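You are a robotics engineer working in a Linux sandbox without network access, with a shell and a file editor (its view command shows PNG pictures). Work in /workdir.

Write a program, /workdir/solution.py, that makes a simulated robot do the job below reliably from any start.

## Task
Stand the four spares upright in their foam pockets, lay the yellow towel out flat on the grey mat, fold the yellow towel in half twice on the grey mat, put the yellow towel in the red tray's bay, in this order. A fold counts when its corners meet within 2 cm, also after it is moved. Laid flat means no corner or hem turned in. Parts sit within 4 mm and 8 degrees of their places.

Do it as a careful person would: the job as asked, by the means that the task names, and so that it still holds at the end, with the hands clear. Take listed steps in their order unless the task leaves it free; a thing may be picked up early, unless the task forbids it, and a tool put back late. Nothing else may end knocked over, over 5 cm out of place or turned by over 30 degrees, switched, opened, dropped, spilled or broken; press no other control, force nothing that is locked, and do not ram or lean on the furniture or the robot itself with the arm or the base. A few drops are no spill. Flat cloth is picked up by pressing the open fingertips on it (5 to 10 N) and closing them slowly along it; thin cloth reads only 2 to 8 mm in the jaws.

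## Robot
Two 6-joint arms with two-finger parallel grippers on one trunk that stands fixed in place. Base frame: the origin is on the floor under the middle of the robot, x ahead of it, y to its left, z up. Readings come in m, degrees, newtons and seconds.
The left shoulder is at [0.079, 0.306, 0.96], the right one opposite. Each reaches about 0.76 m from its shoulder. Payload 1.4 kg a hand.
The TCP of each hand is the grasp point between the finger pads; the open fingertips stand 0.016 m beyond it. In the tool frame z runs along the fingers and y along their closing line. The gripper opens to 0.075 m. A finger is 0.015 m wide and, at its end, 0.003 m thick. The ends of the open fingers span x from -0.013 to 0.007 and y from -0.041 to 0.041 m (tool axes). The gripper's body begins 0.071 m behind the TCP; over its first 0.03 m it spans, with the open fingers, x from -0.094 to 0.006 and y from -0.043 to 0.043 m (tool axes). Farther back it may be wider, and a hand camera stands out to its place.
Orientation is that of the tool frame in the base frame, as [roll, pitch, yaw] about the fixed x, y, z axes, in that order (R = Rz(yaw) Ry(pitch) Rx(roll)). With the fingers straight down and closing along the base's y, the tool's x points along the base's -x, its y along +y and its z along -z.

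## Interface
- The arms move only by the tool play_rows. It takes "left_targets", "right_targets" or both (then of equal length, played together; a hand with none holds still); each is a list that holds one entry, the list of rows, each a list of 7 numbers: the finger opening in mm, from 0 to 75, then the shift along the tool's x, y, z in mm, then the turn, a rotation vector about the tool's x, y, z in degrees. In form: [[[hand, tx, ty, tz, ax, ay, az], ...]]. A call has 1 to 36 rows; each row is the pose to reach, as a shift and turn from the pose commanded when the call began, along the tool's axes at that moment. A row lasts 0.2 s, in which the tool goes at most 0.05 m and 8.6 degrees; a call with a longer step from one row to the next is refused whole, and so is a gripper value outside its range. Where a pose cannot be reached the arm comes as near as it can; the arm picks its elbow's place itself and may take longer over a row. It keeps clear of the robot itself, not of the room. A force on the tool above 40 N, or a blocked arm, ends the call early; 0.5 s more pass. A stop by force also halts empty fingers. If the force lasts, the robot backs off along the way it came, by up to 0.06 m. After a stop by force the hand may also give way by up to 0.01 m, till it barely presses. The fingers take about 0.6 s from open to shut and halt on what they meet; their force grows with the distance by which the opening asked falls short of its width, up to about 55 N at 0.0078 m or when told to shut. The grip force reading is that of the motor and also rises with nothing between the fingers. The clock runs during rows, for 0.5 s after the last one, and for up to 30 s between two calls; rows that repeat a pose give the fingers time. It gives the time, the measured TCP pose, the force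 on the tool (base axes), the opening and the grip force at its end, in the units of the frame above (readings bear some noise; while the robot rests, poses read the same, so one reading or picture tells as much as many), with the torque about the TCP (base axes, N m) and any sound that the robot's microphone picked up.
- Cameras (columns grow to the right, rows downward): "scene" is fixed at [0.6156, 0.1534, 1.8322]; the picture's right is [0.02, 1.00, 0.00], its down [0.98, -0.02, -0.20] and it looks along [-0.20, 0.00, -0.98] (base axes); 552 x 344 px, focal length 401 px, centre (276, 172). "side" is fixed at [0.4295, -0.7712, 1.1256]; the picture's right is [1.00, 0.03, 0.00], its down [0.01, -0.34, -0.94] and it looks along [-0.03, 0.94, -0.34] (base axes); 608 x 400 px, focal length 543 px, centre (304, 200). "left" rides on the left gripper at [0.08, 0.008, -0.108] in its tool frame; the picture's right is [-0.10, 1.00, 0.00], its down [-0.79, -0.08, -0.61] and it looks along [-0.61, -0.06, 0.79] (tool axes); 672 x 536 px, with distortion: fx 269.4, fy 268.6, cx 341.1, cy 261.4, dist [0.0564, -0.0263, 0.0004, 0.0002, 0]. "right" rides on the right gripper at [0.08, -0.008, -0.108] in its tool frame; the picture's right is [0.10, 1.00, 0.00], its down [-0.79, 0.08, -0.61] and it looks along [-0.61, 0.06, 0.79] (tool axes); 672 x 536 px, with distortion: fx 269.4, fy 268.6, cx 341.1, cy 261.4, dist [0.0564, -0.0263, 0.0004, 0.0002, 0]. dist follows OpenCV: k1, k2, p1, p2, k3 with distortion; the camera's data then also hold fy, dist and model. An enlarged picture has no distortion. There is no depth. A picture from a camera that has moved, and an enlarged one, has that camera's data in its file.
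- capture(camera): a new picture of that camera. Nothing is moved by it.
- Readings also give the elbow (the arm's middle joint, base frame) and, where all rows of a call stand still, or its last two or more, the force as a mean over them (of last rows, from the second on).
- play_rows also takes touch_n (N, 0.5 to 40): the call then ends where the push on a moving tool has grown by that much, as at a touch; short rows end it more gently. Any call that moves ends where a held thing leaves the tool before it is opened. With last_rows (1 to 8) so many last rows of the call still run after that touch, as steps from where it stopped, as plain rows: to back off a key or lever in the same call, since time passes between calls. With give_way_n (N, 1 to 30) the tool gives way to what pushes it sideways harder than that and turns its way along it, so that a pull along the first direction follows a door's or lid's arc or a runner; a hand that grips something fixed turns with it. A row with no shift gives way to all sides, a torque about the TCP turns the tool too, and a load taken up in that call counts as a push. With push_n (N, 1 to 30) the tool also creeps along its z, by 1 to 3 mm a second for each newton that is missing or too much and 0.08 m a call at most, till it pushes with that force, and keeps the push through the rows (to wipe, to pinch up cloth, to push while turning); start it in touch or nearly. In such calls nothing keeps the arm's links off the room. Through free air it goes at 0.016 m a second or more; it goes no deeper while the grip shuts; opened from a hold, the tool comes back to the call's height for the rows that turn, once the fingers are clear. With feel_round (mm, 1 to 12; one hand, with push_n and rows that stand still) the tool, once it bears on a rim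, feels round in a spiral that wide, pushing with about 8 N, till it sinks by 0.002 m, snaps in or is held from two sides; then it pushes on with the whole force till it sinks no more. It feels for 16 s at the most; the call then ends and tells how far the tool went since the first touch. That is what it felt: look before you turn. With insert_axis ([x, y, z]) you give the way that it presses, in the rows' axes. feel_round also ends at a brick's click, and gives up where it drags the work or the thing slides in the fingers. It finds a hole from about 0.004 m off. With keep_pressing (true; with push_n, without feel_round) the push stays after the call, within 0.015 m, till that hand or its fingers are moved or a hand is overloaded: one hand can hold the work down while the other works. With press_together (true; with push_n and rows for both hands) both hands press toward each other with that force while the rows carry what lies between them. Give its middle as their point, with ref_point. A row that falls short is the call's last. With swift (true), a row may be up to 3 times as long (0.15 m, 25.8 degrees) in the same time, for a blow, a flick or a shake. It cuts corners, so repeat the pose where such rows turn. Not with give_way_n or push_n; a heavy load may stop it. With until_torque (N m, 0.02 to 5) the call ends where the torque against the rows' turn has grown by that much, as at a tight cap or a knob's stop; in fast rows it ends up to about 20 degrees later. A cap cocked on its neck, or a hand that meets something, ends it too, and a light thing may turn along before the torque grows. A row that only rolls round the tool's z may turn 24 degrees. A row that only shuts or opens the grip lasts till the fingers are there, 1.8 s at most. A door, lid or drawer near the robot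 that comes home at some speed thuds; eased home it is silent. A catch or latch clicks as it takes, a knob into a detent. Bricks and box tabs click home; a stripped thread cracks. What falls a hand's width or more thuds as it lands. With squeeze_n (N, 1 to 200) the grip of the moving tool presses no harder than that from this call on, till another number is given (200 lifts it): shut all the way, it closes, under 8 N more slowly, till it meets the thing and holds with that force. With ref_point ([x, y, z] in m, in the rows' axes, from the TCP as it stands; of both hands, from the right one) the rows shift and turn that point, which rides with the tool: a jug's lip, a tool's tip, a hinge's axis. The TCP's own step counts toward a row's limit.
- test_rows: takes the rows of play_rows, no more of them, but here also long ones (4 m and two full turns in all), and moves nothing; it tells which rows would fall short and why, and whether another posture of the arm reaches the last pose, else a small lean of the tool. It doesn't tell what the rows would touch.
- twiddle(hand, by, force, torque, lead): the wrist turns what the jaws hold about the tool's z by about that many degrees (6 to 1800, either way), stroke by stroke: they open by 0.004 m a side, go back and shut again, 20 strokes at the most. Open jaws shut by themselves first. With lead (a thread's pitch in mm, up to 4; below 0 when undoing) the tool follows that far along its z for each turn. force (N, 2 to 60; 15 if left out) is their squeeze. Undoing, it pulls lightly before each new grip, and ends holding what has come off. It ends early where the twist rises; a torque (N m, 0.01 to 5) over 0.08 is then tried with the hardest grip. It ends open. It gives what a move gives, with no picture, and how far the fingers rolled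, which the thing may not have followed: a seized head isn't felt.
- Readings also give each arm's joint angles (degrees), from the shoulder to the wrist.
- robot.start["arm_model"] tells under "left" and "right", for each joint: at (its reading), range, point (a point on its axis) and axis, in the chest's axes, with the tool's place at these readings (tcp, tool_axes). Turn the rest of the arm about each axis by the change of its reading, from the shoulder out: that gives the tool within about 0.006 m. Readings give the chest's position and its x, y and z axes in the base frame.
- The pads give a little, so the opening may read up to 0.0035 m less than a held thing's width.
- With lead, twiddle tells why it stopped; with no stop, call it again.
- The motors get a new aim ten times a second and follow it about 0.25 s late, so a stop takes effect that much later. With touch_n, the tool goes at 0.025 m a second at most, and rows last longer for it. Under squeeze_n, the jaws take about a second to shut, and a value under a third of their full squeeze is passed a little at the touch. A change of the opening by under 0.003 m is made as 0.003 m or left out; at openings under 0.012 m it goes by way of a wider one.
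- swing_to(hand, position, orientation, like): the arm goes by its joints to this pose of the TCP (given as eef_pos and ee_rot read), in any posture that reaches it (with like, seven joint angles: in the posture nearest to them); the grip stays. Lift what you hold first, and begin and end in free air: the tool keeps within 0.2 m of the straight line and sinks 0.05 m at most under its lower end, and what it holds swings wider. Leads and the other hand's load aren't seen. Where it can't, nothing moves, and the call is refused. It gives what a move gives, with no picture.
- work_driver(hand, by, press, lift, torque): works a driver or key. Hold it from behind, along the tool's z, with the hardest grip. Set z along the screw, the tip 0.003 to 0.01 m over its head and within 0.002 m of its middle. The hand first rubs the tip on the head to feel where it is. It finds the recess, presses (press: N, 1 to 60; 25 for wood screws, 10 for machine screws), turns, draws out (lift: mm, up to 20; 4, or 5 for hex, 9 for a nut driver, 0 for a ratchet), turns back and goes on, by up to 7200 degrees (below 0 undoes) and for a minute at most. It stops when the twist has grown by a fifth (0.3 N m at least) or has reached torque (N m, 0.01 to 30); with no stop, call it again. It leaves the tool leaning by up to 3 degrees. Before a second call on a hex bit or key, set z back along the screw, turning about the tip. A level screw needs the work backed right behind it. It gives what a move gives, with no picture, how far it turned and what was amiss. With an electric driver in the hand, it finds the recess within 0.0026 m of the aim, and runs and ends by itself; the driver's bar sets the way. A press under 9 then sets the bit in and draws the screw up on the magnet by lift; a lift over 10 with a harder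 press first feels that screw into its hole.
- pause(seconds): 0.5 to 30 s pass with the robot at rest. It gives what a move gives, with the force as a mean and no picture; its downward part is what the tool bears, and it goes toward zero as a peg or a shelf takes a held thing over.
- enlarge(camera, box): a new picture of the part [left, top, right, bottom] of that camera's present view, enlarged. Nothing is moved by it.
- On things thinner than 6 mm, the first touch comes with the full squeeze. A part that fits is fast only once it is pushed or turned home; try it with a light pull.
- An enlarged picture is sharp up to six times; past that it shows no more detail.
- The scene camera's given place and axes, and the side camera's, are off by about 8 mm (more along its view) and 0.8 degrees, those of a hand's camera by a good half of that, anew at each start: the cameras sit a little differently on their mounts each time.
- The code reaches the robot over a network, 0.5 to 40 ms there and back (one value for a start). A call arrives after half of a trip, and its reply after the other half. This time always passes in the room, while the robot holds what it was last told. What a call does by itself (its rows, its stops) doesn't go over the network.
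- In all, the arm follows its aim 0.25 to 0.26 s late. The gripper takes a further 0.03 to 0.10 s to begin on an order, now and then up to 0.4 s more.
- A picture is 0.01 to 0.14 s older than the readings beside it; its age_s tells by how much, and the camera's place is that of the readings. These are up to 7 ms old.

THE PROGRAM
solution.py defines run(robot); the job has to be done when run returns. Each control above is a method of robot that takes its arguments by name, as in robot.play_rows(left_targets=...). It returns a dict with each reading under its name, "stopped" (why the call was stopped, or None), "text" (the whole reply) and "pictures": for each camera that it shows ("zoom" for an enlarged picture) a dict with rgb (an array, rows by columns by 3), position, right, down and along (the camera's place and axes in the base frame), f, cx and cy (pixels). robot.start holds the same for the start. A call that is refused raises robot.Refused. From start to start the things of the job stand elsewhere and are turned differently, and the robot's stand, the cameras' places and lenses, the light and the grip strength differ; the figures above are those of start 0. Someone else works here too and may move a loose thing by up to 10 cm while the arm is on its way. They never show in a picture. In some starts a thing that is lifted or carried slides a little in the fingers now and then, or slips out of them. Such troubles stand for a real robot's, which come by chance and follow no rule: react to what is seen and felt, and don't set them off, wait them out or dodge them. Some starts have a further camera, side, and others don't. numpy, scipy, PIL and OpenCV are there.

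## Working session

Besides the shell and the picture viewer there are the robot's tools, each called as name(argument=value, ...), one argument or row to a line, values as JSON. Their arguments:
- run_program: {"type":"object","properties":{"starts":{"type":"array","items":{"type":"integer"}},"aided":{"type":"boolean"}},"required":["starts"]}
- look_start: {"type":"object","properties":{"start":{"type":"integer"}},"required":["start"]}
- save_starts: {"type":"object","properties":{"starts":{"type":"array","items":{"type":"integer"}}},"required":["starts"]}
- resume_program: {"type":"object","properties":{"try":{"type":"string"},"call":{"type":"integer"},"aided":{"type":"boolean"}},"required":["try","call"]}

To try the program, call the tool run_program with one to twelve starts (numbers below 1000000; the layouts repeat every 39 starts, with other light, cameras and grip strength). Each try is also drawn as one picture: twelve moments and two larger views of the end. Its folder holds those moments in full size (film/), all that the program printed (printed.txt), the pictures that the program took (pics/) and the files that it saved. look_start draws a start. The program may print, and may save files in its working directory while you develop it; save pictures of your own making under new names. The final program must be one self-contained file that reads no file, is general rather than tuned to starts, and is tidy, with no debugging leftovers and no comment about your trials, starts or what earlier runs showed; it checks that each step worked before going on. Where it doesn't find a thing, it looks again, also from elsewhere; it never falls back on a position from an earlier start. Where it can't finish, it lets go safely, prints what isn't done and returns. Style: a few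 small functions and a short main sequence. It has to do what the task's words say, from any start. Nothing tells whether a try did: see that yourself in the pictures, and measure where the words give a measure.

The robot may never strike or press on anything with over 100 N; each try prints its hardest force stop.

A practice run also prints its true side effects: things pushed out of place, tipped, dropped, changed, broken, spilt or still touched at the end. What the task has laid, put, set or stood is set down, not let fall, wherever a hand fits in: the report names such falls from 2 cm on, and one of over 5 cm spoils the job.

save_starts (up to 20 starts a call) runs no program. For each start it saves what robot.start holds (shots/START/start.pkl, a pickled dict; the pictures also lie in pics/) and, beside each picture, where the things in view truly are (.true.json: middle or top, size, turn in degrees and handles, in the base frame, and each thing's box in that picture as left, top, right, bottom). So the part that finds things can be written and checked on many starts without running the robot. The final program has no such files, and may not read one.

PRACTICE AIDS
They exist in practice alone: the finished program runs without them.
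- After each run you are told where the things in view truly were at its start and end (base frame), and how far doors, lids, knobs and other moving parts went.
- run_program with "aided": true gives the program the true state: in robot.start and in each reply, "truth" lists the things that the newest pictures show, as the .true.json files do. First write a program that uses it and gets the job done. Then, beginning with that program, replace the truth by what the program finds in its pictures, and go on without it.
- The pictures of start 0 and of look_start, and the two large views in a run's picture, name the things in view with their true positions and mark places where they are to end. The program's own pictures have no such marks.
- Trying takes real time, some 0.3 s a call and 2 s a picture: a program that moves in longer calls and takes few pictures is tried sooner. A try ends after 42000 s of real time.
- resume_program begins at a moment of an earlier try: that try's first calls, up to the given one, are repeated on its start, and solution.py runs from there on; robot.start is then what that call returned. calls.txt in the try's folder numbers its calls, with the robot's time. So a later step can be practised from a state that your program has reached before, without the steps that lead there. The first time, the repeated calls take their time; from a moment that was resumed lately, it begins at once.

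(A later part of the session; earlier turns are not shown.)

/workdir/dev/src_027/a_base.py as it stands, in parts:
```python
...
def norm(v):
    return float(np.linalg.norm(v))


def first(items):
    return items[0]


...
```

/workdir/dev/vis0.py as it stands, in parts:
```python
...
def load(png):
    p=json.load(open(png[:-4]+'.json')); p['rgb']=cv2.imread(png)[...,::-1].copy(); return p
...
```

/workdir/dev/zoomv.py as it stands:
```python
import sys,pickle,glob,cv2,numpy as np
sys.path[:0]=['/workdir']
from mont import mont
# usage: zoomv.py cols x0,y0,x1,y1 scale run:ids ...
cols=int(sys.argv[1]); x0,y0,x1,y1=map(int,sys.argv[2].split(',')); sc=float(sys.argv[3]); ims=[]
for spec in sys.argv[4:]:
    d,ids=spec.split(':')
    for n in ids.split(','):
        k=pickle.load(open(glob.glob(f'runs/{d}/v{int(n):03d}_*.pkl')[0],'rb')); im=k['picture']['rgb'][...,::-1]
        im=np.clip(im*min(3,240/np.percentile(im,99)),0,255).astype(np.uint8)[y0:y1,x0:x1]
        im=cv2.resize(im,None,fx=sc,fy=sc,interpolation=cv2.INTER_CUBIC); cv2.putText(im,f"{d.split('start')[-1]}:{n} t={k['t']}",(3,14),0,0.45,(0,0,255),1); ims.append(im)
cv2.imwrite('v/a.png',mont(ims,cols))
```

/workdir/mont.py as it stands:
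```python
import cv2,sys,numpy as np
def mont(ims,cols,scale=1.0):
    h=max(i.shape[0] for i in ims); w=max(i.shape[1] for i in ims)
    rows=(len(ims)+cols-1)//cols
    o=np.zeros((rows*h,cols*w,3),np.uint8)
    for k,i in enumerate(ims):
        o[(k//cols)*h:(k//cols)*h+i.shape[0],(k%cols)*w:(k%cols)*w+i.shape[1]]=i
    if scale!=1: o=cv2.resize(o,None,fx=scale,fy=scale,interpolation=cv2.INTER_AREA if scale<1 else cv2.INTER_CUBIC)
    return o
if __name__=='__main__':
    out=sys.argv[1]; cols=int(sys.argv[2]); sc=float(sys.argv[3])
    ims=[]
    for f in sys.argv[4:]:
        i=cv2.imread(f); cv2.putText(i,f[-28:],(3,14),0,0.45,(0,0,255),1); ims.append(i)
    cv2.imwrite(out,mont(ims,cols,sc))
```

```bash
cd /workdir && S=""; for s in 12 2 1 9 6; do ids=$(awk '/STEP fold_away/,/GLANCE closed/' runs/024_start$s/log.txt | grep -E "view [0-9]+ (right|left)" | tail -4 | awk '{print $2}' | paste -sd,); S="$S 024_start$s:$ids"; done; echo $S; python3 dev/zoomv.py 4 270,205,420,305 2.5 $S
```

```text
024_start12:45,46,47,48 024_start2:48,49,50,51 024_start1:29,30,31,32 024_start9:29,30,31,32 024_start6:37,38,39,40
```

View /workdir/v/a.png

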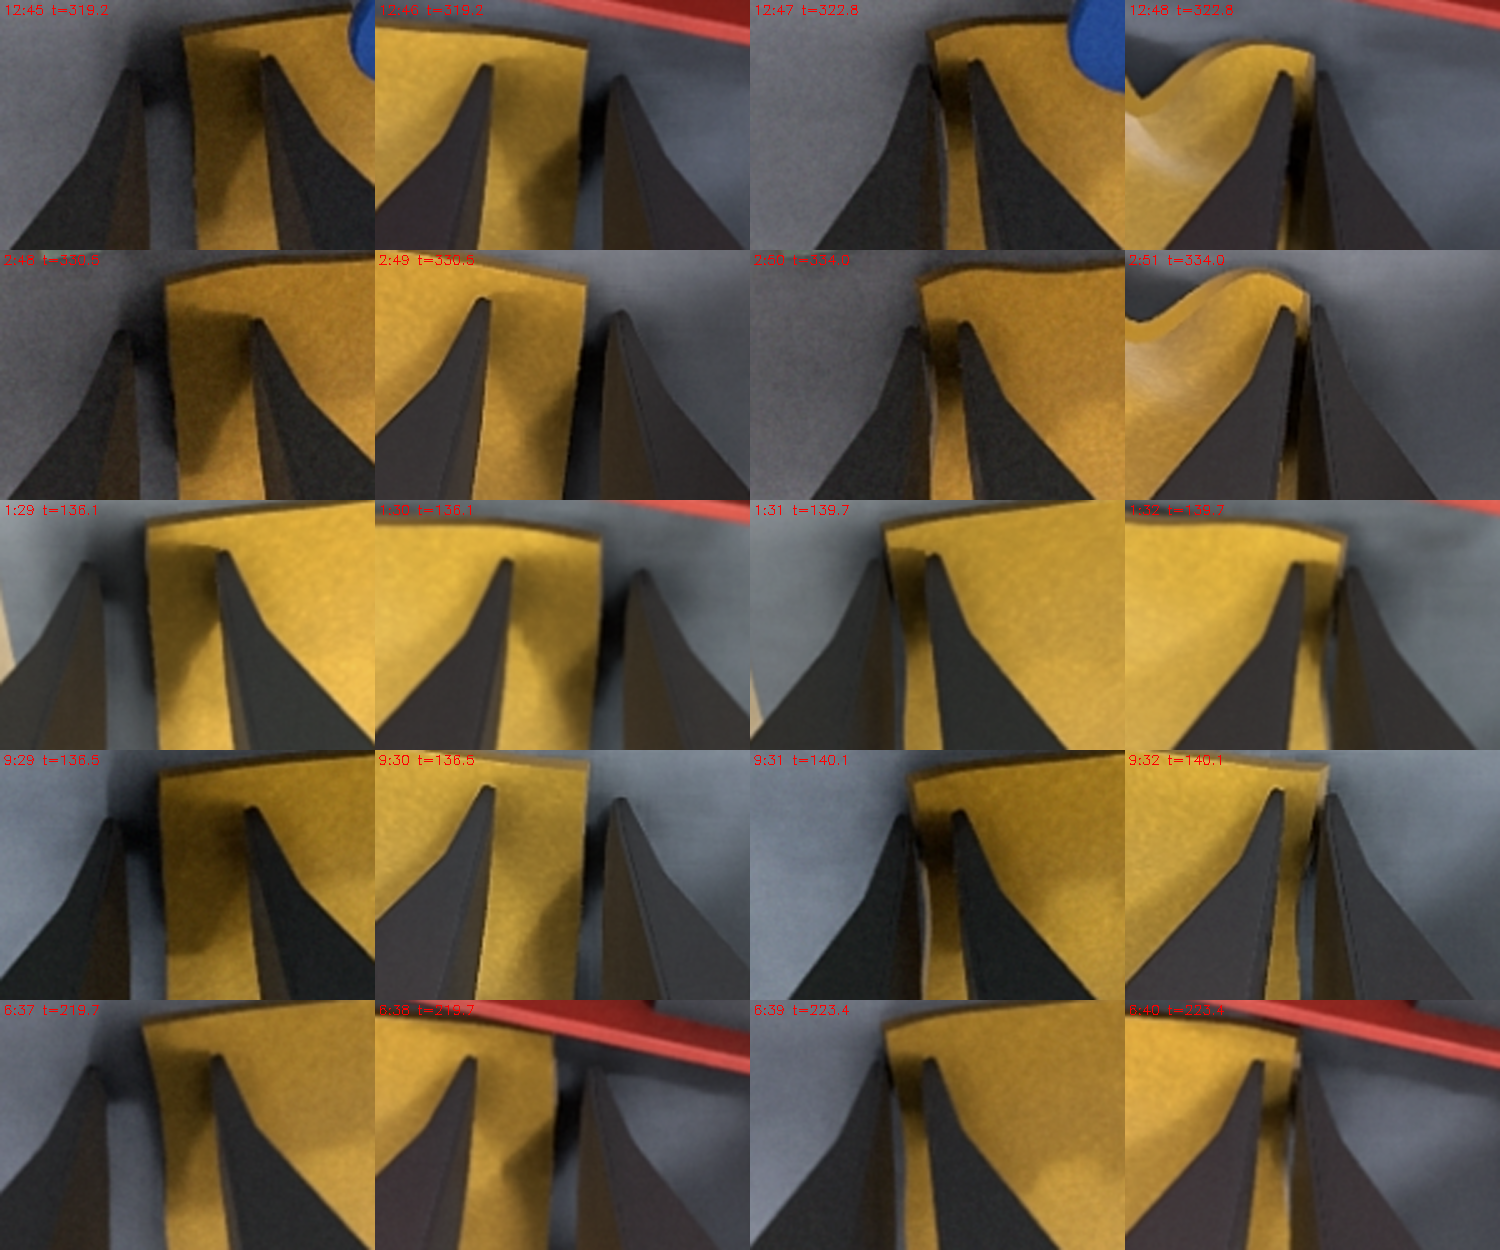

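```bash
cd /workdir && grep -vE "^   (t=|look|view|grip)" runs/027_start52/log.txt | cut -c1-200 | head -120; ls runs/027_start52 | grep -v pkl; cat runs/027_start52/printed.txt | head -30
```

```text
WALL Thu Dec 31 02:14:20 2026 None {'gap': 0.007, 'press': 7.0, 'push': 3.0, 'scoop': 0.44, 'loose': 0.001, 'tab1': 0.018, 'shear': 0.004, 'short1': {'left': -0.003, 'right': 0.007}, 'away': ((0.004, 
FINGERS left [-3.  -4.7  5.4]
FINGERS right [ 3.8  0.7 -5.7]
MOVED [np.float64(0.11645962732919254), np.float64(0.06060606060606061)]
survey foam [ 3.6 -2.1 -0. ] 0.32
   find crimp box [0.5848 0.2975 0.7604] [(1, 0.89), (18, 1.57), (20, 1.4), (90, 0.71), (90, 0.78), (99, 1.02), (81, 0.9), (180, 0.72)]
   find flux jar [0.3425 0.3211 0.761 ] [(1, 1.61), (1, 1.58), (1, 1.6), (90, 0.36), (90, -0.94), (67, 0.48), (111, -1.07), (180, -0.43)]
   find solder reel [0.3511 0.3819 0.7613] [(1, 1.58), (6, 1.12), (9, 1.09), (90, 0.82), (110, 0.89)]
   find capacitor [0.4647 0.4727 0.7505] [(0, 0.15), (33, 0.86), (38, 0.92), (90, 1.76), (90, 0.95), (93, 1.8), (87, 0.91), (180, 0.82)]
SPARE survey crimp box t=17.9 at [0.588 0.295 0.759] tilt 17.9 seat [115.7 566.7   2.2] False | true tilt 18 foot 0.735 err [ 0.5 -1.1  2.2]
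SPARE survey flux jar t=17.9 at [0.343 0.321 0.76 ] tilt 0.9 seat [-128.3  535.     2.3] False | true tilt 0 foot 0.744 err [-0.9  1.3 -1. ]
SPARE survey solder reel t=17.9 at [0.352 0.383 0.761] tilt 0.8 seat [-118.7  542.5    2.7] False | true tilt 0 foot 0.744 err [-0.1  0.7 -0.3]
SPARE survey capacitor t=17.9 at [0.464 0.472 0.75 ] tilt 93.4 seat [ -8.7 798.2 -16. ] False | true tilt 90 foot 0.732 err [-0.2  0.9 -0.2]
plan crimp box left stand price 0.60 tries 1 pick tilt 7 place tilt 23 open 0.020 [0.3682 0.0323 0.751 ]
   find crimp box [0.5879 0.2949 0.7592] [(1, 1.47), (19, 1.24), (19, 1.33), (90, 1.29), (90, 1.43), (88, 1.44), (89, 1.36), (180, 1.44)]
SPARE approach crimp box t=29.1 at [0.588 0.291 0.754] tilt 0.5 seat [115.5 563.3  -3.2] False | true tilt 18 foot 0.735 err [ 0.3 -4.5 -3.2]
plan crimp box left stand price 0.98 tries 1 pick tilt 23 place tilt 23 open 0.020 [0.3682 0.0323 0.751 ]
   hold 1.65 [-1.5 -0.4  0.6] [-3.6 17.3 -0.6] 0.0517
SPARE hold crimp box t=35.6 at [0.588 0.291 0.773] tilt 17.5 seat [115.3 562.9  16.4] False | true tilt 18 foot 0.754 err [ 2.1 -4.9 -1.6]
plan crimp box left stand price 0.00 tries 1 pick tilt 23 place tilt 40 open 0.020 [0.3682 0.0323 0.751 ]
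   hold 1.74 [ 0.3  0.7 -1. ] [-1.7  0.2 -1.4] 0.0517
SPARE hold crimp box t=42.0 at [0.37  0.034 0.766] tilt 0.9 seat [-102.2  305.5    9.4] False | true tilt 2 foot 0.751 err [ 1.2 -3.5 -1.6]
   find crimp box [0.3671 0.0324 0.7496] [(1, 1.85), (8, 1.34), (2, 1.29), (90, 1.38), (90, 1.4), (91, 1.32), (88, 1.56), (179, 1.71)]
SPARE released crimp box t=46.0 at [0.368 0.033 0.748] tilt 0.9 seat [-104.7  305.    -8.8] False | true tilt 0 foot 0.735 err [ 0.7 -3.9 -2.8]
plan crimp box right pocket price 0.18 tries 1 pick tilt 1 place tilt 0 open 0.020 [ 0.4723 -0.2718  0.757 ]
   find crimp box [0.3676 0.0332 0.7482] [(1, 1.92), (1, 1.87), (1, 1.87), (90, 1.06), (90, 1.19), (89, 0.96), (80, 1.49), (179, 1.69)]
SPARE approach crimp box t=58.8 at [0.367 0.035 0.75 ] tilt 0.8 seat [-105.7  307.1   -7. ] False | true tilt 0 foot 0.735 err [-0.3 -1.8 -1. ]
plan crimp box right pocket price 0.17 tries 1 pick tilt 1 place tilt 0 open 0.020 [ 0.4723 -0.2718  0.757 ]
   hold 1.73 [-2.8  1.9  1.8] [-0.3  0.2  0. ] 0.0507
SPARE hold crimp box t=64.4 at [0.364 0.034 0.766] tilt 0.8 seat [-108.3  305.4    9.5] False | true tilt 1 foot 0.752 err [-0.9 -1.5 -2.5]
plan crimp box right pocket price 0.00 tries 1 pick tilt 1 place tilt 1 open 0.021 [ 0.4723 -0.2718  0.757 ]
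   hold 1.92 [ 0.6  0.2 -0.6] [ 0.  -0.7  0.1] 0.0507
SPARE hold crimp box t=68.7 at [ 0.472 -0.268  0.786] tilt 7.7 seat [-0.3  3.6 29.1] False | true tilt 9 foot 0.769 err [ 1.1  1.3 -1.9]
   line 0.11 foam [ 3.   0.1 -0.1]
TROUBLE 73.3 the foam is not where it was seen
MOVED [np.float64(0.12888198757763975), np.float64(0.05627705627705628)]
survey foam [ 3.5 -2.3 -0. ] 0.32
   find crimp box [ 0.472  -0.2683  0.7861] [(0, 1.47), (9, 0.47), (11, 1.07), (90, 0.79), (90, 0.64), (97, 0.66), (84, 0.25), (180, 1.36)]
   find flux jar [0.3433 0.3212 0.76  ] [(1, 1.62), (1, 1.56), (1, 1.59), (90, 0.35), (90, -0.97), (70, 0.47), (109, -1.07), (180, -0.45)]
   find solder reel [0.3522 0.3827 0.7607] [(1, 1.57), (1, 1.51), (1, 1.47), (90, 0.8), (113, 0.98)]
   find capacitor [0.4642 0.4723 0.75  ] [(0, 0.12), (29, 0.82), (43, 0.97), (90, 1.79), (90, 0.96), (93, 1.8), (87, 0.88), (180, 0.84)]
SPARE survey crimp box t=78.7 at [ 0.473 -0.269  0.756] tilt 0.5 seat [ 0.4  2.9 -1.1] False | true tilt 0 foot 0.739 err [ 0.8 -0.3  0.9]
SPARE survey flux jar t=78.7 at [0.343 0.321 0.76 ] tilt 1.0 seat [-128.3  535.1    2.3] False | true tilt 0 foot 0.744 err [-0.9  1.4 -1.1]
SPARE survey solder reel t=78.7 at [0.352 0.383 0.761] tilt 0.7 seat [-118.8  542.4    2.7] False | true tilt 0 foot 0.744 err [-0.2  0.7 -0.3]
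SPARE survey capacitor t=78.7 at [0.464 0.472 0.75 ] tilt 93.5 seat [ -8.6 798.1 -15.8] False | true tilt 90 foot 0.732 err [-0.1  0.8  0. ]
plan crimp box right pocket price 0.01 tries 1 pick tilt 0 place tilt 0 open 0.020 [ 0.4723 -0.2718  0.757 ]
   find crimp box [ 0.4726 -0.2689  0.7559] [(0, 1.69), (20, 1.01), (31, 1.15), (90, 0.98), (90, 0.82), (89, 0.94), (91, 0.85), (180, 1.52)]
SPARE approach crimp box t=83.8 at [ 0.476 -0.269  0.755] tilt 0.2 seat [ 3.6  2.9 -2.2] False | true tilt 0 foot 0.739 err [ 4.  -0.4 -0.2]
plan crimp box right pocket price 0.02 tries 1 pick tilt 0 place tilt 0 open 0.020 [ 0.4723 -0.2718  0.757 ]
   hold 1.87 [-0.7  0.5  3.4] [ 0.7 -1.   0.1] 0.027
SPARE hold crimp box t=89.4 at [ 0.477 -0.268  0.771] tilt 0.8 seat [ 4.8  4.3 14.4] False | true tilt 0 foot 0.756 err [ 5.2  0.  -1.6]
plan crimp box right pocket price 0.00 tries 1 pick tilt 0 place tilt 1 open 0.021 [ 0.4723 -0.2718  0.757 ]
   hold 1.91 [-0.7  0.3 -0.2] [-0.2 -0.3 -0.1] 0.027
SPARE hold crimp box t=91.5 at [ 0.474 -0.271  0.783] tilt 8.4 seat [ 1.7  1.2 26.5] False | true tilt 8 foot 0.765 err [ 6.1  0.  -1.5]
   line 0.28 foam [-0.1 -0.3 -0. ]
   hold 1.84 [-0.2 -0.1  0.3] [-0.6 -0.8 -0.3] 0.027
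SPARE hold crimp box t=96.5 at [ 0.469 -0.271  0.754] tilt 0.5 seat [-3.1  0.6 -3.1] False | true tilt 1 foot 0.739 err [ 4.4  0.4 -2.1]
   line 0.28 foam [-0.   0.1 -0.1]
TRIAL box ok true 0.739 1 sq 20 dirtool 152 dirout 25 n 3 dz 1.3 off [-2.9  0.6 -3.1] tilt 0.5 yaw 1.1 slip 1.0
plan flux jar left stand price 0.04 tries 1 pick tilt 1 place tilt 0 open 0.020 [0.3682 0.0323 0.7517]
   find flux jar [0.3433 0.3212 0.7599] [(1, 1.69), (1, 1.74), (28, 1.06), (90, 0.03), (90, -1.13), (58, 0.62), (120, -1.13), (180, -0.56)]
SPARE approach flux jar t=108.4 at [0.344 0.319 0.761] tilt 1.0 seat [-127.5  533.2    2.9] False | true tilt 0 foot 0.744 err [-0.1 -0.5 -0.4]
plan flux jar left stand price 0.14 tries 1 pick tilt 1 place tilt 0 open 0.020 [0.3682 0.0323 0.7517]
   hold 1.32 [-1.  -0.7  1.1] [0.1 0.2 0.2] 0.0406
SPARE hold flux jar t=114.4 at [0.344 0.318 0.782] tilt 0.9 seat [-127.1  531.9   24.7] False | true tilt 0 foot 0.766 err [ 1.3 -0.8 -0.7]
plan flux jar left stand price 0.00 tries 1 pick tilt 1 place tilt 0 open 0.021 [0.3682 0.0323 0.7517]
   hold 1.62 [-0.4  0.8 -0. ] [-0.5 -0.1  0. ] 0.0406
SPARE hold flux jar t=118.0 at [0.372 0.035 0.767] tilt 0.6 seat [-99.9 249.2   8.9] False | true tilt 1 foot 0.75 err [ 0.7  1.2 -1.4]
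   find flux jar [0.3684 0.0315 0.7511] [(1, 1.74), (1, 1.72), (1, 1.68), (90, 0.04), (90, -1.13), (61, 0.65), (114, -1.13), (180, -0.66)]
SPARE released flux jar t=122.0 at [0.369 0.031 0.752] tilt 1.0 seat [-102.7  244.4   -6.1] False | true tilt 0 foot 0.735 err [-0.   0.4 -0.4]
plan flux jar right pocket price 0.03 tries 1 pick tilt 1 place tilt 0 open 0.020 [ 0.4716 -0.2138  0.7577]
   find flux jar [0.3689 0.0306 0.7516] [(1, 1.81), (1, 1.76), (1, 1.72), (91, 0.28), (90, -1.13), (58, 0.51), (111, -1.18), (180, -0.85)]
SPARE approach flux jar t=131.9 at [0.369 0.031 0.752] tilt 0.7 seat [-102.1  244.8   -5.6] False | true tilt 0 foot 0.735 err [0.5 0.9 0. ]
plan flux jar right pocket price 0.04 tries 1 pick tilt 1 place tilt 0 open 0.020 [ 0.4716 -0.2138  0.7577]
   hold 1.73 [1.3 0.6 0.9] [0.1 0.4 1. ] 0.0406
SPARE hold flux jar t=137.3 at [0.369 0.029 0.769] tilt 0.6 seat [-102.2  242.6   11.3] False | true tilt 0 foot 0.753 err [ 0.4  1.7 -1. ]
plan flux jar right pocket price 0.00 tries 1 pick tilt 1 place tilt 0 open 0.021 [ 0.4716 -0.2138  0.7577]
   hold 1.57 [0.5 0.  3.1] [-0.2 -1.2  0.1] 0.0406
SPARE hold flux jar t=141.2 at [ 0.474 -0.213  0.782] tilt 7.6 seat [ 2.1  0.7 24. ] False | true tilt 8 foot 0.761 err [ 4.6  0.5 -0.4]
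   line 0.21 foam [-3.  -0.1 -0. ]
   hold 1.49 [-0.8  0.2  0.6] [-0.6 -1.  -0. ] 0.0406
SPARE hold flux jar t=146.2 at [ 0.468 -0.214  0.755] tilt 0.7 seat [-3.2 -0.6 -2.3] False | true tilt 0 foot 0.739 err [ 4.2  0.2 -0.6]
   line 0.28 foam [ 0.1  0.1 -0.1]
TRIAL jar ok true 0.739 0 sq 30 dirtool 163 dirout 19 n 3 dz 2.4 off [-3.3 -0.7 -2.2] tilt 0.7 yaw -75.9 slip 1.2
plan solder reel left stand price 0.02 tries 1 pick tilt 1 place tilt 0 open 0.020 [0.3682 0.0323 0.752 ]
   find solder reel [0.3521 0.3826 0.7607] [(0, 1.82), (15, 0.93), (18, 0.93), (90, 0.92), (57, 1.38)]
SPARE approach solder reel t=159.1 at [0.353 0.381 0.76 ] tilt 0.5 seat [-118.3  541.2    2.3] False | true tilt 0 foot 0.744 err [ 0.3 -0.6 -0.7]
plan solder reel left stand price 0.07 tries 1 pick tilt 0 place tilt 0 open 0.020 [0.3682 0.0323 0.752 ]
   hold 1.9 [ 0.5 -0.6 -0.2] [-0.1  0.3  0.5] 0.0351
SPARE hold solder reel t=166.7 at [0.352 0.378 0.783] tilt 0.3 seat [-118.5  538.3   24.8] False | true tilt 0 foot 0.766 err [ 0.  -0.5 -0.2]
plan solder reel left stand price 0.00 tries 1 pick tilt 1 place tilt 0 open 0.021 [0.3682 0.0323 0.752 ]
   hold 1.93 [0.9 0.2 0.3] [-0.   0.1  0.6] 0.0351
SPARE hold solder reel t=170.8 at [0.37  0.034 0.769] tilt 0.0 seat [-100.8  193.8   10.7] False | true tilt 1 foot 0.753 err [ 0.3 -0.2 -1.3]
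   find solder reel [0.3683 0.0315 0.7506] [(1, 1.87), (1, 1.83), (11, 1.14), (90, 0.72), (62, 1.28)]
SPARE released solder reel t=174.7 at [0.37  0.03  0.751] tilt 0.8 seat [-101.3  189.6   -7. ] False | true tilt 0 foot 0.735 err [ 0.7 -1.4 -1. ]
plan solder reel right pocket price 0.03 tries 1 pick tilt 1 place tilt 0 open 0.020 [ 0.4709 -0.1598  0.758 ]
   find solder reel [0.3696 0.0297 0.751 ] [(1, 1.86), (9, 1.38), (24, 1.2), (90, 0.74), (61, 1.24)]
SPARE approach solder reel t=186.6 at [0.369 0.031 0.752] tilt 0.5 seat [-101.5  190.8   -5.6] False | true tilt 0 foot 0.735 err [ 0.4 -0.1  0.4]
plan solder reel right pocket price 0.02 tries 1 pick tilt 1 place tilt 0 open 0.020 [ 0.4709 -0.1598  0.758 ]
   hold 1.91 [0.1 0.5 0.5] [-0.1 -0.2  0.1] 0.0351
SPARE hold solder reel t=191.8 at [0.369 0.027 0.767] tilt 0.4 seat [-101.5  186.8    9.2] False | true tilt 0 foot 0.751 err [ 0.4  0.9 -0.8]
plan solder reel right pocket price 0.00 tries 1 pick tilt 0 place tilt 1 open 0.021 [ 0.4709 -0.1598  0.758 ]
   hold 1.95 [ 0.1  0.2 -0.4] [ 0.1 -0.2  0. ] 0.0351
SPARE hold solder reel t=195.7 at [ 0.473 -0.157  0.784] tilt 8.5 seat [ 2.5  2.6 25.5] False | true tilt 10 foot 0.764 err [ 4.1 -0.6 -0.5]
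   line 0.24 foam [-1.  -0.8 -0. ]
   hold 1.95 [-0.7  0.3  0.5] [-0.8 -0.7 -0. ] 0.0351
SPARE hold solder reel t=201.1 at [ 0.467 -0.159  0.754] tilt 1.0 seat [-3.9  0.5 -3.7] False | true tilt 1 foot 0.739 err [ 2.5  1.3 -1.7]
   line 0.31 foam [-2.7  0.1 -0. ]
TRIAL reel ok true 0.739 1 sq 30 dirtool 176 dirout 12 n 3 dz 0.8 off [-1.1  0.4 -3.7] tilt 0.9 yaw 76.0 slip 1.0
plan capacitor left lay price 0.32 tries 1 pick tilt 3 place tilt 0 open 0.020 [0.3382 0.0773 0.7499]
   find capacitor [0.4644 0.4722 0.7502] [(1, 0.17), (29, 0.41), (47, 0.52), (90, 1.68), (90, 1.31), (89, 1.64), (90, 1.3), (179, 0.64)]
SPARE approach capacitor t=215.4 at [0.465 0.471 0.748] tilt 89.9 seat [ -8.  796.9 -17.7] False | true tilt 90 foot 0.732 err [ 0.5 -0.3 -1.7]
plan capacitor left lay price 0.31 tries 1 pick tilt 0 place tilt 0 open 0.020 [0.3382 0.0773 0.75  ]
   hold 0.85 [0. 0. 0.] [0. 0. 0.] 0.0289
SPARE hold capacitor t=221.4 at [0.464 0.469 0.768] tilt 90.2 seat [ -8.7 795.2   2.4] False | true tilt 90 foot 0.753 err [ 1.8 -1.  -1.6]
plan capacitor left lay price 0.00 tries 1 pick tilt 0 place tilt 0 open 0.021 [ 0.3682 -0.0127  0.75  ]
   hold 1.03 [ 1.1  0.3 15. ] [-0.3 16.6 -0.2] 0.0289
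SPARE hold capacitor t=227.2 at [ 0.369 -0.013  0.756] tilt 73.6 seat [-104.4  312.5   -9.7] False | true tilt 90 foot 0.755 err [  2.    0.6 -15.9]
   find capacitor [ 0.3652 -0.011   0.7458] [(0, 0.46), (8, 0.61), (9, 0.62), (90, 1.76), (90, 1.31), (90, 1.7), (90, 1.26), (180, 0.31)]
SPARE released capacitor t=231.8 at [ 0.365 -0.013  0.748] tilt 89.9 seat [-108.   312.3  -17.6] False | true tilt 90 foot 0.732 err [ 0.4 -0.3 -1.6]
calls.txt
film
film.png
log.txt
pics
printed.txt
solution.py
Trying again: the foam is not where it was seen
Trying again: the foam is not where it was seen
Trying again: the capacitor is not where it was seen
Trying again: the capacitor cannot be taken where it lies
Trying again: the capacitor cannot be taken where it lies
Trying again: the capacitor is not where it was seen
Not done: not all four spares stand in their pockets.
Not done: the towel does not lie folded in the bay.
```

View /workdir/runs/027_start52/film.png

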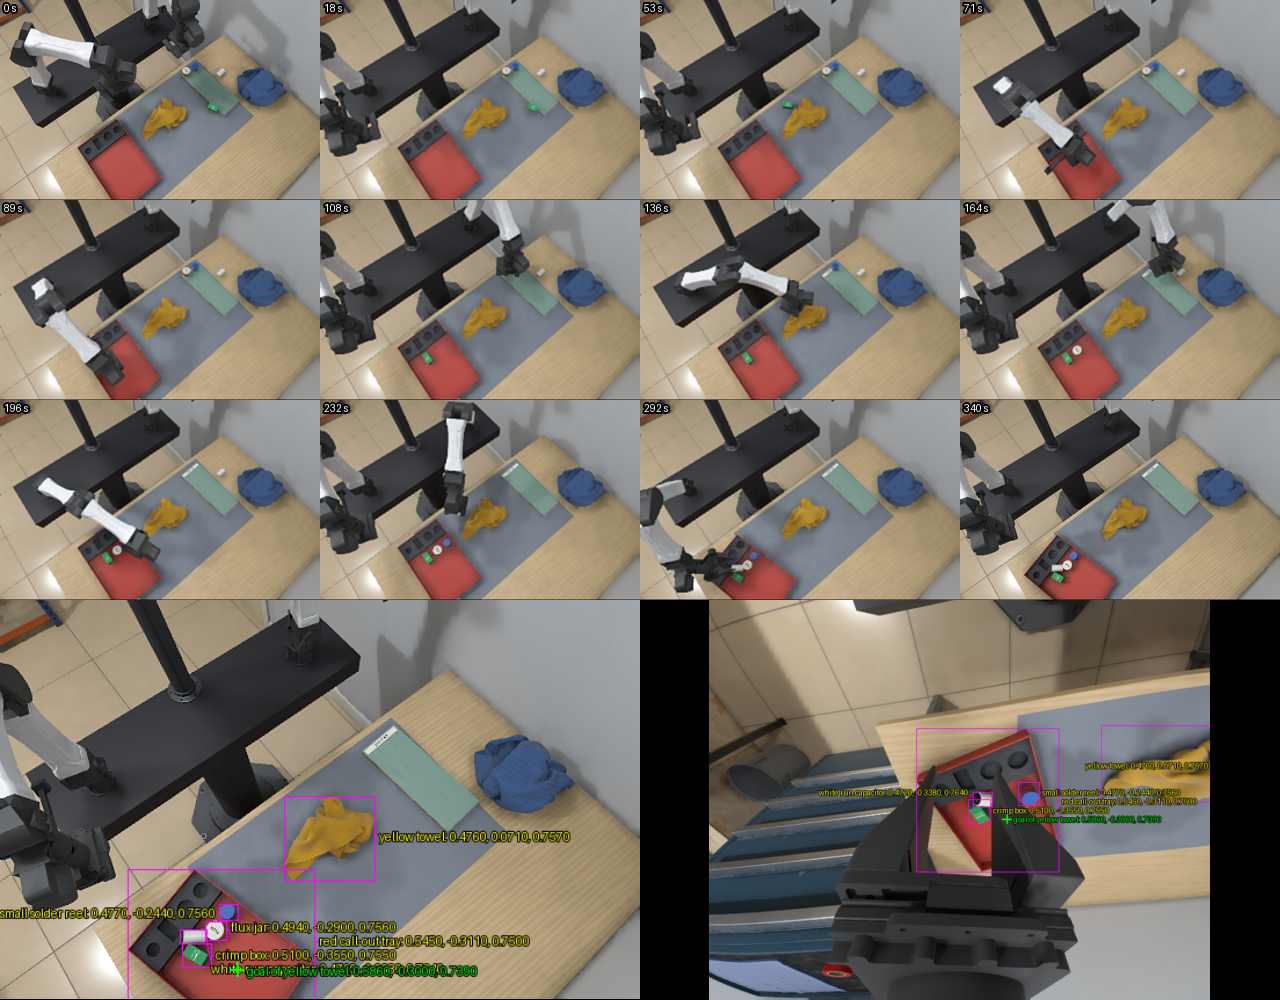

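```bash
cd /workdir && cat > dev/t54.py <<'E'
# jumps of tray / board between kept views
import glob,pickle,numpy as np,os
for d in sorted(glob.glob('runs/0*_start*')):
    fs=sorted(glob.glob(d+'/v*.pkl')); first={}; out=[]
    for f in fs[::4]+fs[-1:]:
        try: k=pickle.load(open(f,'rb'))
        except Exception: continue
        for n,t in (k.get('truth') or {}).items():
            if not any(w in n for w in ('tray','board','card','blue','mat','cloth')): continue
            p=np.array(t.get('centre') or t.get('top')); 
            if n in first and np.linalg.norm(p-first[n][0])>0.012: out.append(f"{n} t={k['t']} {((p-first[n][0])*1000).round()} {first[n][1]}->{t.get('turn')}"); first[n]=p,t.get('turn')
            first.setdefault(n,(p,t.get('turn')))
    if out: print(d,out)
print(list(k['truth']), len(glob.glob('runs/0*_start*')))
E
python3 dev/t54.py; grep -h "survey foam" runs/0*/log.txt | awk '{print $NF}' | sort -n | awk '{a[NR]=$1} END{print NR; for(i=1;i<=24;i++) printf "%s ",a[i]; print "| median",a[int(NR/2)]}';  grep -h "   line" runs/02*/log.txt runs/018*/log.txt | awk '{print $2}' | sort -n | awk '{a[NR]=$1} END{print NR; for(i=1;i<=40;i++) printf "%s ",a[i]; print "| median",a[int(NR/2)]}'; ls shots | wc -l; ls shots | sort -n | paste -sd' '
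```

```text
runs/012_start14 ['red call-out tray t=82.0 [ 9. 30.  0.] None->None', 'red call-out tray t=125.1 [ -4. -31.   0.] None->None']
runs/012_start19 ["red tray's bay t=673.5 [-23.  15.   0.] None->None", 'red call-out tray t=673.5 [-23.  11.   0.] None->None']
runs/027_start52 ["red tray's bay t=273.6 [ 29. -55.   0.] None->None", 'red call-out tray t=273.6 [ 30. -66.   0.] None->None']
['small solder reel', 'flux jar', 'crimp box', 'white run capacitor', 'yellow towel', 'grey mat', "red tray's bay", 'red call-out tray', 'narrow spares board', 'blue t-shirt'] 152
214
0.12 0.19 0.21 0.24 0.24 0.24 0.26 0.32 0.32 0.35 0.35 0.37 0.37 0.37 0.37 0.37 0.37 0.38 0.38 0.4 0.4 0.42 0.42 0.42 | median 0.71
120
0.05 0.11 0.17 0.21 0.21 0.24 0.28 0.28 0.28 0.31 0.36 0.38 0.39 0.4 0.41 0.41 0.42 0.44 0.45 0.47 0.49 0.5 0.5 0.5 0.5 0.5 0.5 0.52 0.52 0.53 0.53 0.53 0.55 0.55 0.57 0.58 0.59 0.59 0.59 0.61 | median 0.67
32
0 1 2 3 4 5 6 7 8 9 10 11 12 13 14 15 16 17 18 19 20 21 22 23 24 25 41 45 48 51 80 84
```

```bash
cd /workdir && grep -vE "^   (look|view|grip)" runs/027_start52/log.txt | awk '/SPARE released capacitor t=231.8/,0' | cut -c1-210 | head -90; grep -l "not where it was seen" runs/*/log.txt | while read f; do echo $f $(grep "not where it was seen" $f | cut -c9-40 | paste -sd'|'); done
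```

```text
SPARE released capacitor t=231.8 at [ 0.365 -0.013  0.748] tilt 89.9 seat [-108.   312.3  -17.6] False | true tilt 90 foot 0.732 err [ 0.4 -0.3 -1.6]
plan capacitor right stand price 0.72 tries 1 pick tilt 34 place tilt 56 open 0.020 [ 0.3832 -0.0427  0.76  ]
   t=238.2 left p=[0.1119 0.5146 0.9792] e=[-0.6  1.  -0.8] r=[-0.4  0.4 -0.3] tilt=1 F=[ 0.8 -2.6 -1.6] w=0.0429 g=0.0 dq=[ 0.1  0.6 -0.4  0.2  0.3 -0.2]
   t=243.9 right p=[ 0.3584 -0.0066  0.793 ] e=[-1.2  1.1  0.1] r=[0.4 0.4 0. ] tilt=33 F=[0.6 0.1 1.2] w=0.0499 g=0.0 dq=[ 0.  -0.3  0.1 -0.1 -0.6 -0.1]
   find capacitor [ 0.3649 -0.0135  0.7484] [(0, 0.01), (32, 0.41), (57, 0.89), (89, 1.83), (89, 1.96), (88, 1.81), (88, 1.91), (179, 0.84)]
SPARE approach capacitor t=243.9 at [ 0.364 -0.016  0.749] tilt 89.5 seat [-109.2  310.2  -17.2] False | true tilt 90 foot 0.732 err [-0.8 -2.5 -1.1]
plan capacitor right stand price 0.73 tries 1 pick tilt 33 place tilt 56 open 0.020 [ 0.3832 -0.0427  0.76  ]
   t=246.2 right p=[ 0.3577 -0.0069  0.7425] e=[-0.6  3.  -0.8] r=[0.3 0.2 0.1] tilt=33 F=[-1.  -3.3  0.6] w=0.0499 g=0.0 dq=[ 0.2  0.3 -0.6  0.1 -0.3  0. ]
   t=249.0 right p=[ 0.3598 -0.0036  0.7619] e=[ 0.4  1.8 -2.1] r=[ 0.4 -0.   0. ] tilt=33 F=[-0.1 -1.  -2.3] w=0.0289 g=27.0 dq=[ 0.   0.3 -0.2 -0.4 -0.1 -0. ]
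   hold 1.74 [1.5 1.5 0.1] [-1.5 -1.5  0.3] 0.0289
SPARE hold capacitor t=249.0 at [ 0.367 -0.013  0.77 ] tilt 88.2 seat [-106.1  312.7    3.6] False | true tilt 90 foot 0.751 err [ 0.4 -1.   0.7]
plan capacitor right stand price 0.00 tries 1 pick tilt 33 place tilt 55 open 0.021 [ 0.3832 -0.0427  0.76  ]
   t=254.2 right p=[ 0.3867 -0.0413  0.7794] e=[-3.2 -3.3 -7.1] r=[-1.2  1.  -0.2] tilt=54 F=[-0.3  1.2  2.5] w=0.0289 g=26.7 dq=[ 0.1  0.6 -0.   0.9  0.4 -0.1]
   hold 1.57 [-1.5 -0.1  0. ] [0.5 0.9 0.2] 0.0289
SPARE hold capacitor t=254.2 at [ 0.379 -0.049  0.769] tilt 2.8 seat [-93.9 277.1   2.5] False | true tilt 3 foot 0.743 err [ 1.2 -0.8 -0.5]
   t=255.4 right p=[ 0.3898 -0.0369  0.771 ] e=[0.8 1.8 2.5] r=[ 0.5 -0.4  0.1] tilt=57 F=[-2.5 -0.7  3.7] w=0.0289 g=26.8 dq=[ 0.  -0.1  0.1 -0.5 -0.2  0.1]
   t=257.9 right p=[ 0.3939 -0.0358  0.8243] e=[4.5 1.6 5.6] r=[ 0.3 -1.2  0.1] tilt=57 F=[-1.5  0.8 -2.4] w=0.0429 g=0.1 dq=[-0.1 -0.3 -0.3 -0.5  0.1 -0.5]
   find capacitor [ 0.384  -0.0409  0.7604] [(0, 1.58), (14, 1.09), (15, 1.05), (90, 1.16), (90, 0.05), (59, 1.11), (120, 0.5), (180, 1.36)]
SPARE released capacitor t=257.9 at [ 0.385 -0.041  0.76 ] tilt 0.2 seat [-88.  284.5  -5.8] False | true tilt 0 foot 0.735 err [1.  0.4 0.2]
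plan capacitor right pocket price 0.01 tries 1 pick tilt 0 place tilt 0 open 0.020 [ 0.4729 -0.3258  0.766 ]
   t=263.2 right p=[ 0.384  -0.0418  0.8062] e=[0.2 1.1 2.1] r=[ 0.2 -0.   0.2] tilt=0 F=[0.8 0.  2.5] w=0.0499 g=0.1 dq=[ 0.1 -0.2 -0.3  0.2 -0.1 -0.2]
   find capacitor [ 0.3849 -0.0413  0.7602] [(0, 1.92), (0, 1.84), (0, 1.84), (90, -0.11), (90, -0.21), (88, -0.02), (91, -0.36), (180, 0.44)]
SPARE approach capacitor t=263.2 at [ 0.384 -0.042  0.758] tilt 0.1 seat [-89.1 283.7  -8. ] False | true tilt 0 foot 0.735 err [-0.  -0.4 -2. ]
plan capacitor right pocket price 0.02 tries 1 pick tilt 0 place tilt 0 open 0.020 [ 0.4729 -0.3258  0.766 ]
   t=265.7 right p=[ 0.3834 -0.043   0.7515] e=[ 0.7  0.7 -0.4] r=[ 0.  -0.4  0.1] tilt=1 F=[ 0.4 -0.2  1.8] w=0.0499 g=0.1 dq=[ 0.1 -0.   0.1 -0.4  0.2  0.1]
   t=268.8 right p=[ 0.3848 -0.0408  0.7721] e=[1.9 2.9 0.8] r=[ 0.3 -0.4 -0.3] tilt=1 F=[ 0.6  1.5 -1.9] w=0.0294 g=28.7 dq=[ 0.1  0.2 -0.7  0.   0.   0.4]
   hold 1.69 [ 0.6  1.2 15.6] [-2.   0.2  1.4] 0.0294
SPARE hold capacitor t=268.8 at [ 0.385 -0.04   0.764] tilt 1.9 seat [-88.3 285.7  -1.8] False | true tilt 2 foot 0.74 err [-0.2 -0.5 -0.8]
plan capacitor right pocket price 0.00 tries 1 pick tilt 0 place tilt 2 open 0.021 [ 0.4729 -0.3258  0.766 ]
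   t=273.6 right p=[ 0.4816 -0.3264  0.8033] e=[8.3 0.3 7.1] r=[-0.1 -2.4  0.1] tilt=8 F=[-6.4  0.2  2.1] w=0.0294 g=28.9 dq=[ 0.1 -1.3  0.  -1.1  0.  -0. ]
   hold 1.25 [-0.7 -0.3  0.1] [ 0.2 -0.4  0. ] 0.0294
SPARE hold capacitor t=273.6 at [ 0.485 -0.325  0.798] tilt 6.4 seat [11.9  0.7 32.3] False | true tilt 6 foot 0.772 err [ 3.7 -2.7 -0.7]
   line 0.05 foam [-0.4 -1.8 -0. ]
   t=275.5 right p=[ 0.4851 -0.3259  0.8052] e=[ 1.3 -0.1 16.5] r=[ 0.  -0.5  0. ] tilt=9 F=[-5.5  0.1  7.2] w=0.0294 g=29.3 dq=[-0.  -1.3 -1.5  2.3 -0.  -0. ]
   t=278.0 right p=[ 0.4812 -0.3249  0.8392] e=[1.4 0.8 1.2] r=[-0.1 -0.4 -0.4] tilt=10 F=[-1.4 -0.6 -2.7] w=0.0393 g=0.1 dq=[ 0.  -0.1 -0.2 -0.1 -0.   0.5]
TROUBLE 278.0 the foam is not where it was seen
   t=280.7 right p=[ 0.272  -0.3562  0.9821] e=[-0.6  0.4  2.1] r=[-0.2 -0.5  0.1] tilt=1 F=[2.9 0.  1.9] w=0.0393 g=0.1 dq=[ 0.1 -0.6  0.   0.1  0.   0. ]
MOVED [np.float64(0.2329192546583851), np.float64(0.030303030303030304)]
survey foam [ 4.7 -0.2 -0. ] 0.37
   find capacitor [ 0.4849 -0.3252  0.7983] [(0, 0.37), (44, 0.96), (59, 1.2), (90, 1.09), (90, 0.89), (101, 0.74), (80, 0.43), (180, 0.93)]
   find capacitor [0.3519 0.323  0.7595] [(0, 0.01), (14, -0.03), (20, 0.05), (90, 0.11), (90, -0.07), (90, -0.06), (90, -0.19), (180, -0.15)]
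   find capacitor [0.3484 0.3692 0.7595] [(0, -0.08), (11, 0.1), (28, 0.04), (90, 0.23), (90, 0.07), (65, -0.07), (115, -0.09), (180, 0.0)]
   find capacitor [ 0.4755 -0.3308  0.7765] [(0, 0.52), (40, 0.89), (45, 0.93), (90, 0.79), (90, 0.64), (95, 0.76), (84, 0.45), (180, 0.97)]
   find capacitor [0.3525 0.3096 0.7595] [(0, -0.07), (15, 0.11), (11, 0.1), (90, 0.2), (90, 0.03), (104, 0.22), (75, -0.2), (180, -0.11)]
   find capacitor [ 0.4883 -0.3059  0.7705] [(0, -0.14), (43, 0.47), (46, 0.49), (90, 0.86), (90, 0.64), (99, 0.8), (80, 0.52), (180, 0.87)]
SPARE survey crimp box t=280.7 at [ 0.508 -0.348  0.757] tilt 0.0 seat [-4.8  0.2  0. ] True | true tilt 0 foot 0.739 err [-0.7  5.5  2. ]
SPARE survey flux jar t=280.7 at [ 0.492 -0.292  0.758] tilt 0.0 seat [-4.5  0.3  0. ] True | true tilt 0 foot 0.739 err [-0.  -3.6  1.7]
SPARE survey solder reel t=280.7 at [ 0.477 -0.24   0.758] tilt 0.0 seat [-4.3  0.3  0. ] True | true tilt 0 foot 0.739 err [2.5 2.5 2. ]
SPARE survey capacitor t=280.7 at [ 0.476 -0.332  0.781] tilt 58.8 seat [-52.6  67.6  15.4] False | true tilt 67 foot 0.738 err [ 3.7  2.5 19. ]
plan capacitor right pocket price 1.47 tries 1 pick tilt 48 place tilt 11 open 0.014 [ 0.5285 -0.3995  0.766 ]
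   t=291.9 right p=[ 0.4683 -0.3235  0.8246] e=[-0.6 -1.1 -2.7] r=[-0.2  0.6 -0.2] tilt=47 F=[-0.2 -1.   1. ] w=0.0442 g=0.0 dq=[-0.1  0.3 -0.2  0.3  0.5  0. ]
   find capacitor [ 0.4758 -0.3319  0.7814] [(0, 0.11), (29, 0.22), (26, 0.14), (90, 0.77), (90, 0.68), (70, 0.81), (108, 0.32), (180, 0.45)]
TROUBLE 291.9 the capacitor is not where it was seen
   t=298.6 right p=[ 0.2718 -0.355   0.9806] e=[-0.8  1.6  0.6] r=[ 0.2 -0.5 -0.5] tilt=1 F=[ 2.5 -1.4  2.1] w=0.0442 g=0.1 dq=[-0.  -0.6  0.4 -0.1 -0.4  0.5]
survey foam [ 4.6 -0.1 -0. ] 0.37
   find capacitor [0.3518 0.3227 0.7595] [(0, 0.05), (15, 0.01), (26, -0.13), (90, 0.24), (90, -0.02), (82, 0.17), (99, -0.06), (180, -0.16)]
   find capacitor [0.3478 0.3653 0.7595] [(0, -0.01), (17, -0.08), (29, 0.04), (90, -0.09), (90, 0.01), (85, -0.14), (94, -0.18), (180, -0.07)]
   find capacitor [ 0.4758 -0.3309  0.7765] [(0, 0.47), (45, 0.93), (40, 0.86), (90, 0.8), (90, 0.63), (98, 0.79), (81, 0.43), (179, 0.97)]
   find capacitor [0.3549 0.3086 0.7595] [(0, 0.0), (13, 0.04), (20, -0.08), (90, 0.05), (90, -0.04), (95, 0.08), (86, -0.22), (180, -0.1)]
   find capacitor [ 0.488  -0.3061  0.7705] [(0, -0.22), (36, 0.47), (55, 0.5), (90, 0.81), (90, 0.61), (97, 0.87), (84, 0.54), (180, 0.9)]
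   find capacitor [ 0.446  -0.3615  0.7595] [(0, 0.52), (21, 0.69), (25, 0.69), (90, 0.35), (90, 0.08), (85, 0.32), (96, 0.08), (180, 0.48)]
SPARE survey crimp box t=298.6 at [ 0.508 -0.348  0.757] tilt 0.0 seat [-4.7  0.1  0. ] True | true tilt 0 foot 0.739 err [-0.6  5.4  2. ]
SPARE survey flux jar t=298.6 at [ 0.492 -0.292  0.758] tilt 0.0 seat [-4.5  0.1  0. ] True | true tilt 0 foot 0.739 err [-0.  -3.7  1.7]
SPARE survey solder reel t=298.6 at [ 0.477 -0.24   0.758] tilt 0.0 seat [-4.3  0.2  0. ] True | true tilt 0 foot 0.739 err [2.5 2.3 2. ]
SPARE survey capacitor t=298.6 at [ 0.478 -0.331  0.789] tilt 179.4 seat [-50.   68.9  23.2] False | true tilt 67 foot 0.738 err [ 7.7  6.  22.2]
TROUBLE 298.6 the capacitor cannot be taken where it lies
survey foam [ 4.7 -0.  -0. ] 0.37
   find capacitor [ 0.4785 -0.3306  0.7892] [(0, 0.47), (43, 0.89), (47, 0.92), (90, 0.99), (90, 0.86), (65, 1.34), (104, 1.05), (179, 0.97)]
SPARE survey crimp box t=298.6 at [ 0.508 -0.348  0.757] tilt 0.0 seat [-4.8 -0.   0. ] True | true tilt 0 foot 0.739 err [-0.6  5.3  2. ]
SPARE survey flux jar t=298.6 at [ 0.492 -0.292  0.758] tilt 0.0 seat [-4.6  0.1  0. ] True | true tilt 0 foot 0.739 err [-0.  -3.8  1.7]
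SPARE survey solder reel t=298.6 at [ 0.477 -0.24   0.758] tilt 0.0 seat [-4.4  0.1  0. ] True | true tilt 0 foot 0.739 err [2.4 2.3 2. ]
SPARE survey capacitor t=298.6 at [ 0.477 -0.331  0.778] tilt 65.3 seat [-51.4  68.   11.9] False | true tilt 67 foot 0.738 err [ 4.7  2.8 15.1]
plan capacitor right stand price 0.49 tries 1 pick tilt 9 place tilt 56 open 0.020 [ 0.4132 -0.3427  0.76  ]
   t=312.7 right p=[ 0.4706 -0.338   0.8258] e=[-1.   1.2 -0.4] r=[ 0.   0.2 -0.1] tilt=9 F=[ 0.3 -0.2  1.1] w=0.0502 g=0.2 dq=[ 0.2 -0.1  0.2  0.1  0.1  0.3]
   find capacitor [ 0.477  -0.3315  0.7779] [(0, 0.45), (30, 0.72), (40, 0.77), (90, 1.0), (90, 0.84), (78, 0.91), (101, 0.73), (179, 0.79)]
SPARE approach capacitor t=312.7 at [ 0.477 -0.329  0.771] tilt 90.0 seat [-51.1  70.6   4.8] False | true tilt 67 foot 0.738 err [5.  5.1 6.8]
TROUBLE 312.7 the capacitor cannot be taken where it lies
   t=318.2 right p=[ 0.2727 -0.3558  0.9816] e=[0.1 0.9 1.6] r=[-0.  -0.3 -0.5] tilt=0 F=[ 3.4 -2.2  1.8] w=0.0502 g=0.0 dq=[ 0.1 -0.3 -0.1  0.1 -0.1  0.5]
survey foam [ 4.7  0.  -0. ] 0.37
   find capacitor [ 0.4773 -0.3289  0.7708] [(0, 0.46), (46, 0.93), (57, 1.22), (90, 1.12), (90, 0.93), (82, 1.16), (103, 1.06), (180, 0.9)]
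   find capacitor [0.3517 0.3234 0.7595] [(0, 0.07), (12, 0.06), (21, 0.0), (90, 0.12), (90, -0.05), (74, 0.13), (107, -0.31), (180, -0.09)]
   find capacitor [0.3506 0.3416 0.7595] [(0, -0.07), (13, 0.01), (16, -0.1), (90, 0.22), (90, 0.02), (98, -0.06), (82, -0.24), (180, -0.04)]
   find capacitor [0.3483 0.3738 0.7595] [(0, -0.04), (15, -0.06), (21, 0.13), (90, 0.18), (90, -0.08), (83, 0.15), (95, -0.08), (180, -0.16)]
   find capacitor [0.3521 0.3095 0.7595] [(0, 0.07), (18, 0.03), (17, 0.07), (90, 0.27), (90, -0.21), (84, 0.18), (93, -0.07), (180, -0.02)]
   find capacitor [ 0.4883 -0.3059  0.7705] [(0, -0.17), (48, 0.4), (50, 0.58), (90, 0.86), (90, 0.62), (106, 0.83), (76, 0.44), (180, 0.98)]
   find capacitor [ 0.4467 -0.3619  0.7595] [(0, 0.41), (19, 0.69), (23, 0.58), (90, 0.17), (90, 0.02), (85, 0.1), (95, 0.12), (179, 0.68)]
SPARE survey crimp box t=318.2 at [ 0.508 -0.348  0.757] tilt 0.0 seat [-4.8 -0.   0. ] True | true tilt 0 foot 0.739 err [-0.6  5.3  2. ]
SPARE survey flux jar t=318.2 at [ 0.492 -0.292  0.758] tilt 0.0 seat [-4.5  0.   0. ] True | true tilt 0 foot 0.739 err [-0.  -3.9  1.7]
SPARE survey solder reel t=318.2 at [ 0.477 -0.24   0.758] tilt 0.0 seat [-4.4  0.1  0. ] True | true tilt 0 foot 0.739 err [2.4 2.2 2. ]
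SPARE survey capacitor t=318.2 at [ 0.476 -0.333  0.782] tilt 57.3 seat [-52.   66.6  15.5] False | true tilt 67 foot 0.738 err [ 4.3  1.5 19.1]
runs/015_start1/log.txt 81.1 the flux jar is not where i
runs/015_start14/log.txt 170.6 the capacitor is not where
runs/015_start2/log.txt 309.5 the capacitor is not where|331.1 the crimp box is not where
runs/015_start22/log.txt 315.1 the capacitor is not where
runs/017_start2/log.txt the towel is not where it was se
runs/017_start22/log.txt 123.2 the flux jar is not where
runs/017_start6/log.txt the towel is not where it was se
runs/024_start14/log.txt 293.8 the towel is not where it |304.2 the towel is not where it |314.7 the towel is not where it |325.0 the towel is not where it |335.9 the towel is not where it |346.5 the towel is not where it |357.1 the towel is not where it |367.6 the towel is not where it |378.2 the towel is not where it |388.6 the towel is not where it |399.5 the towel is not where it
runs/024_start3/log.txt 400.9 the towel is not where it
runs/024_start5/log.txt 269.6 the towel is not where it
runs/026_start41/log.txt the towel is not where it was se|the towel is not where it was se
runs/027_start46/log.txt 528.7 the capacitor is not where
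runs/027_start52/log.txt 73.3 the foam is not where it wa|278.0 the foam is not where it w|291.9 the capacitor is not where|328.5 the capacitor is not where
runs/027_start53/log.txt 28.3 the crimp box is not where |the towel is not where it was se
runs/027_start58/log.txt 226.3 the capacitor is not where|242.1 the capacitor is not where|252.1 the capacitor is not where
```

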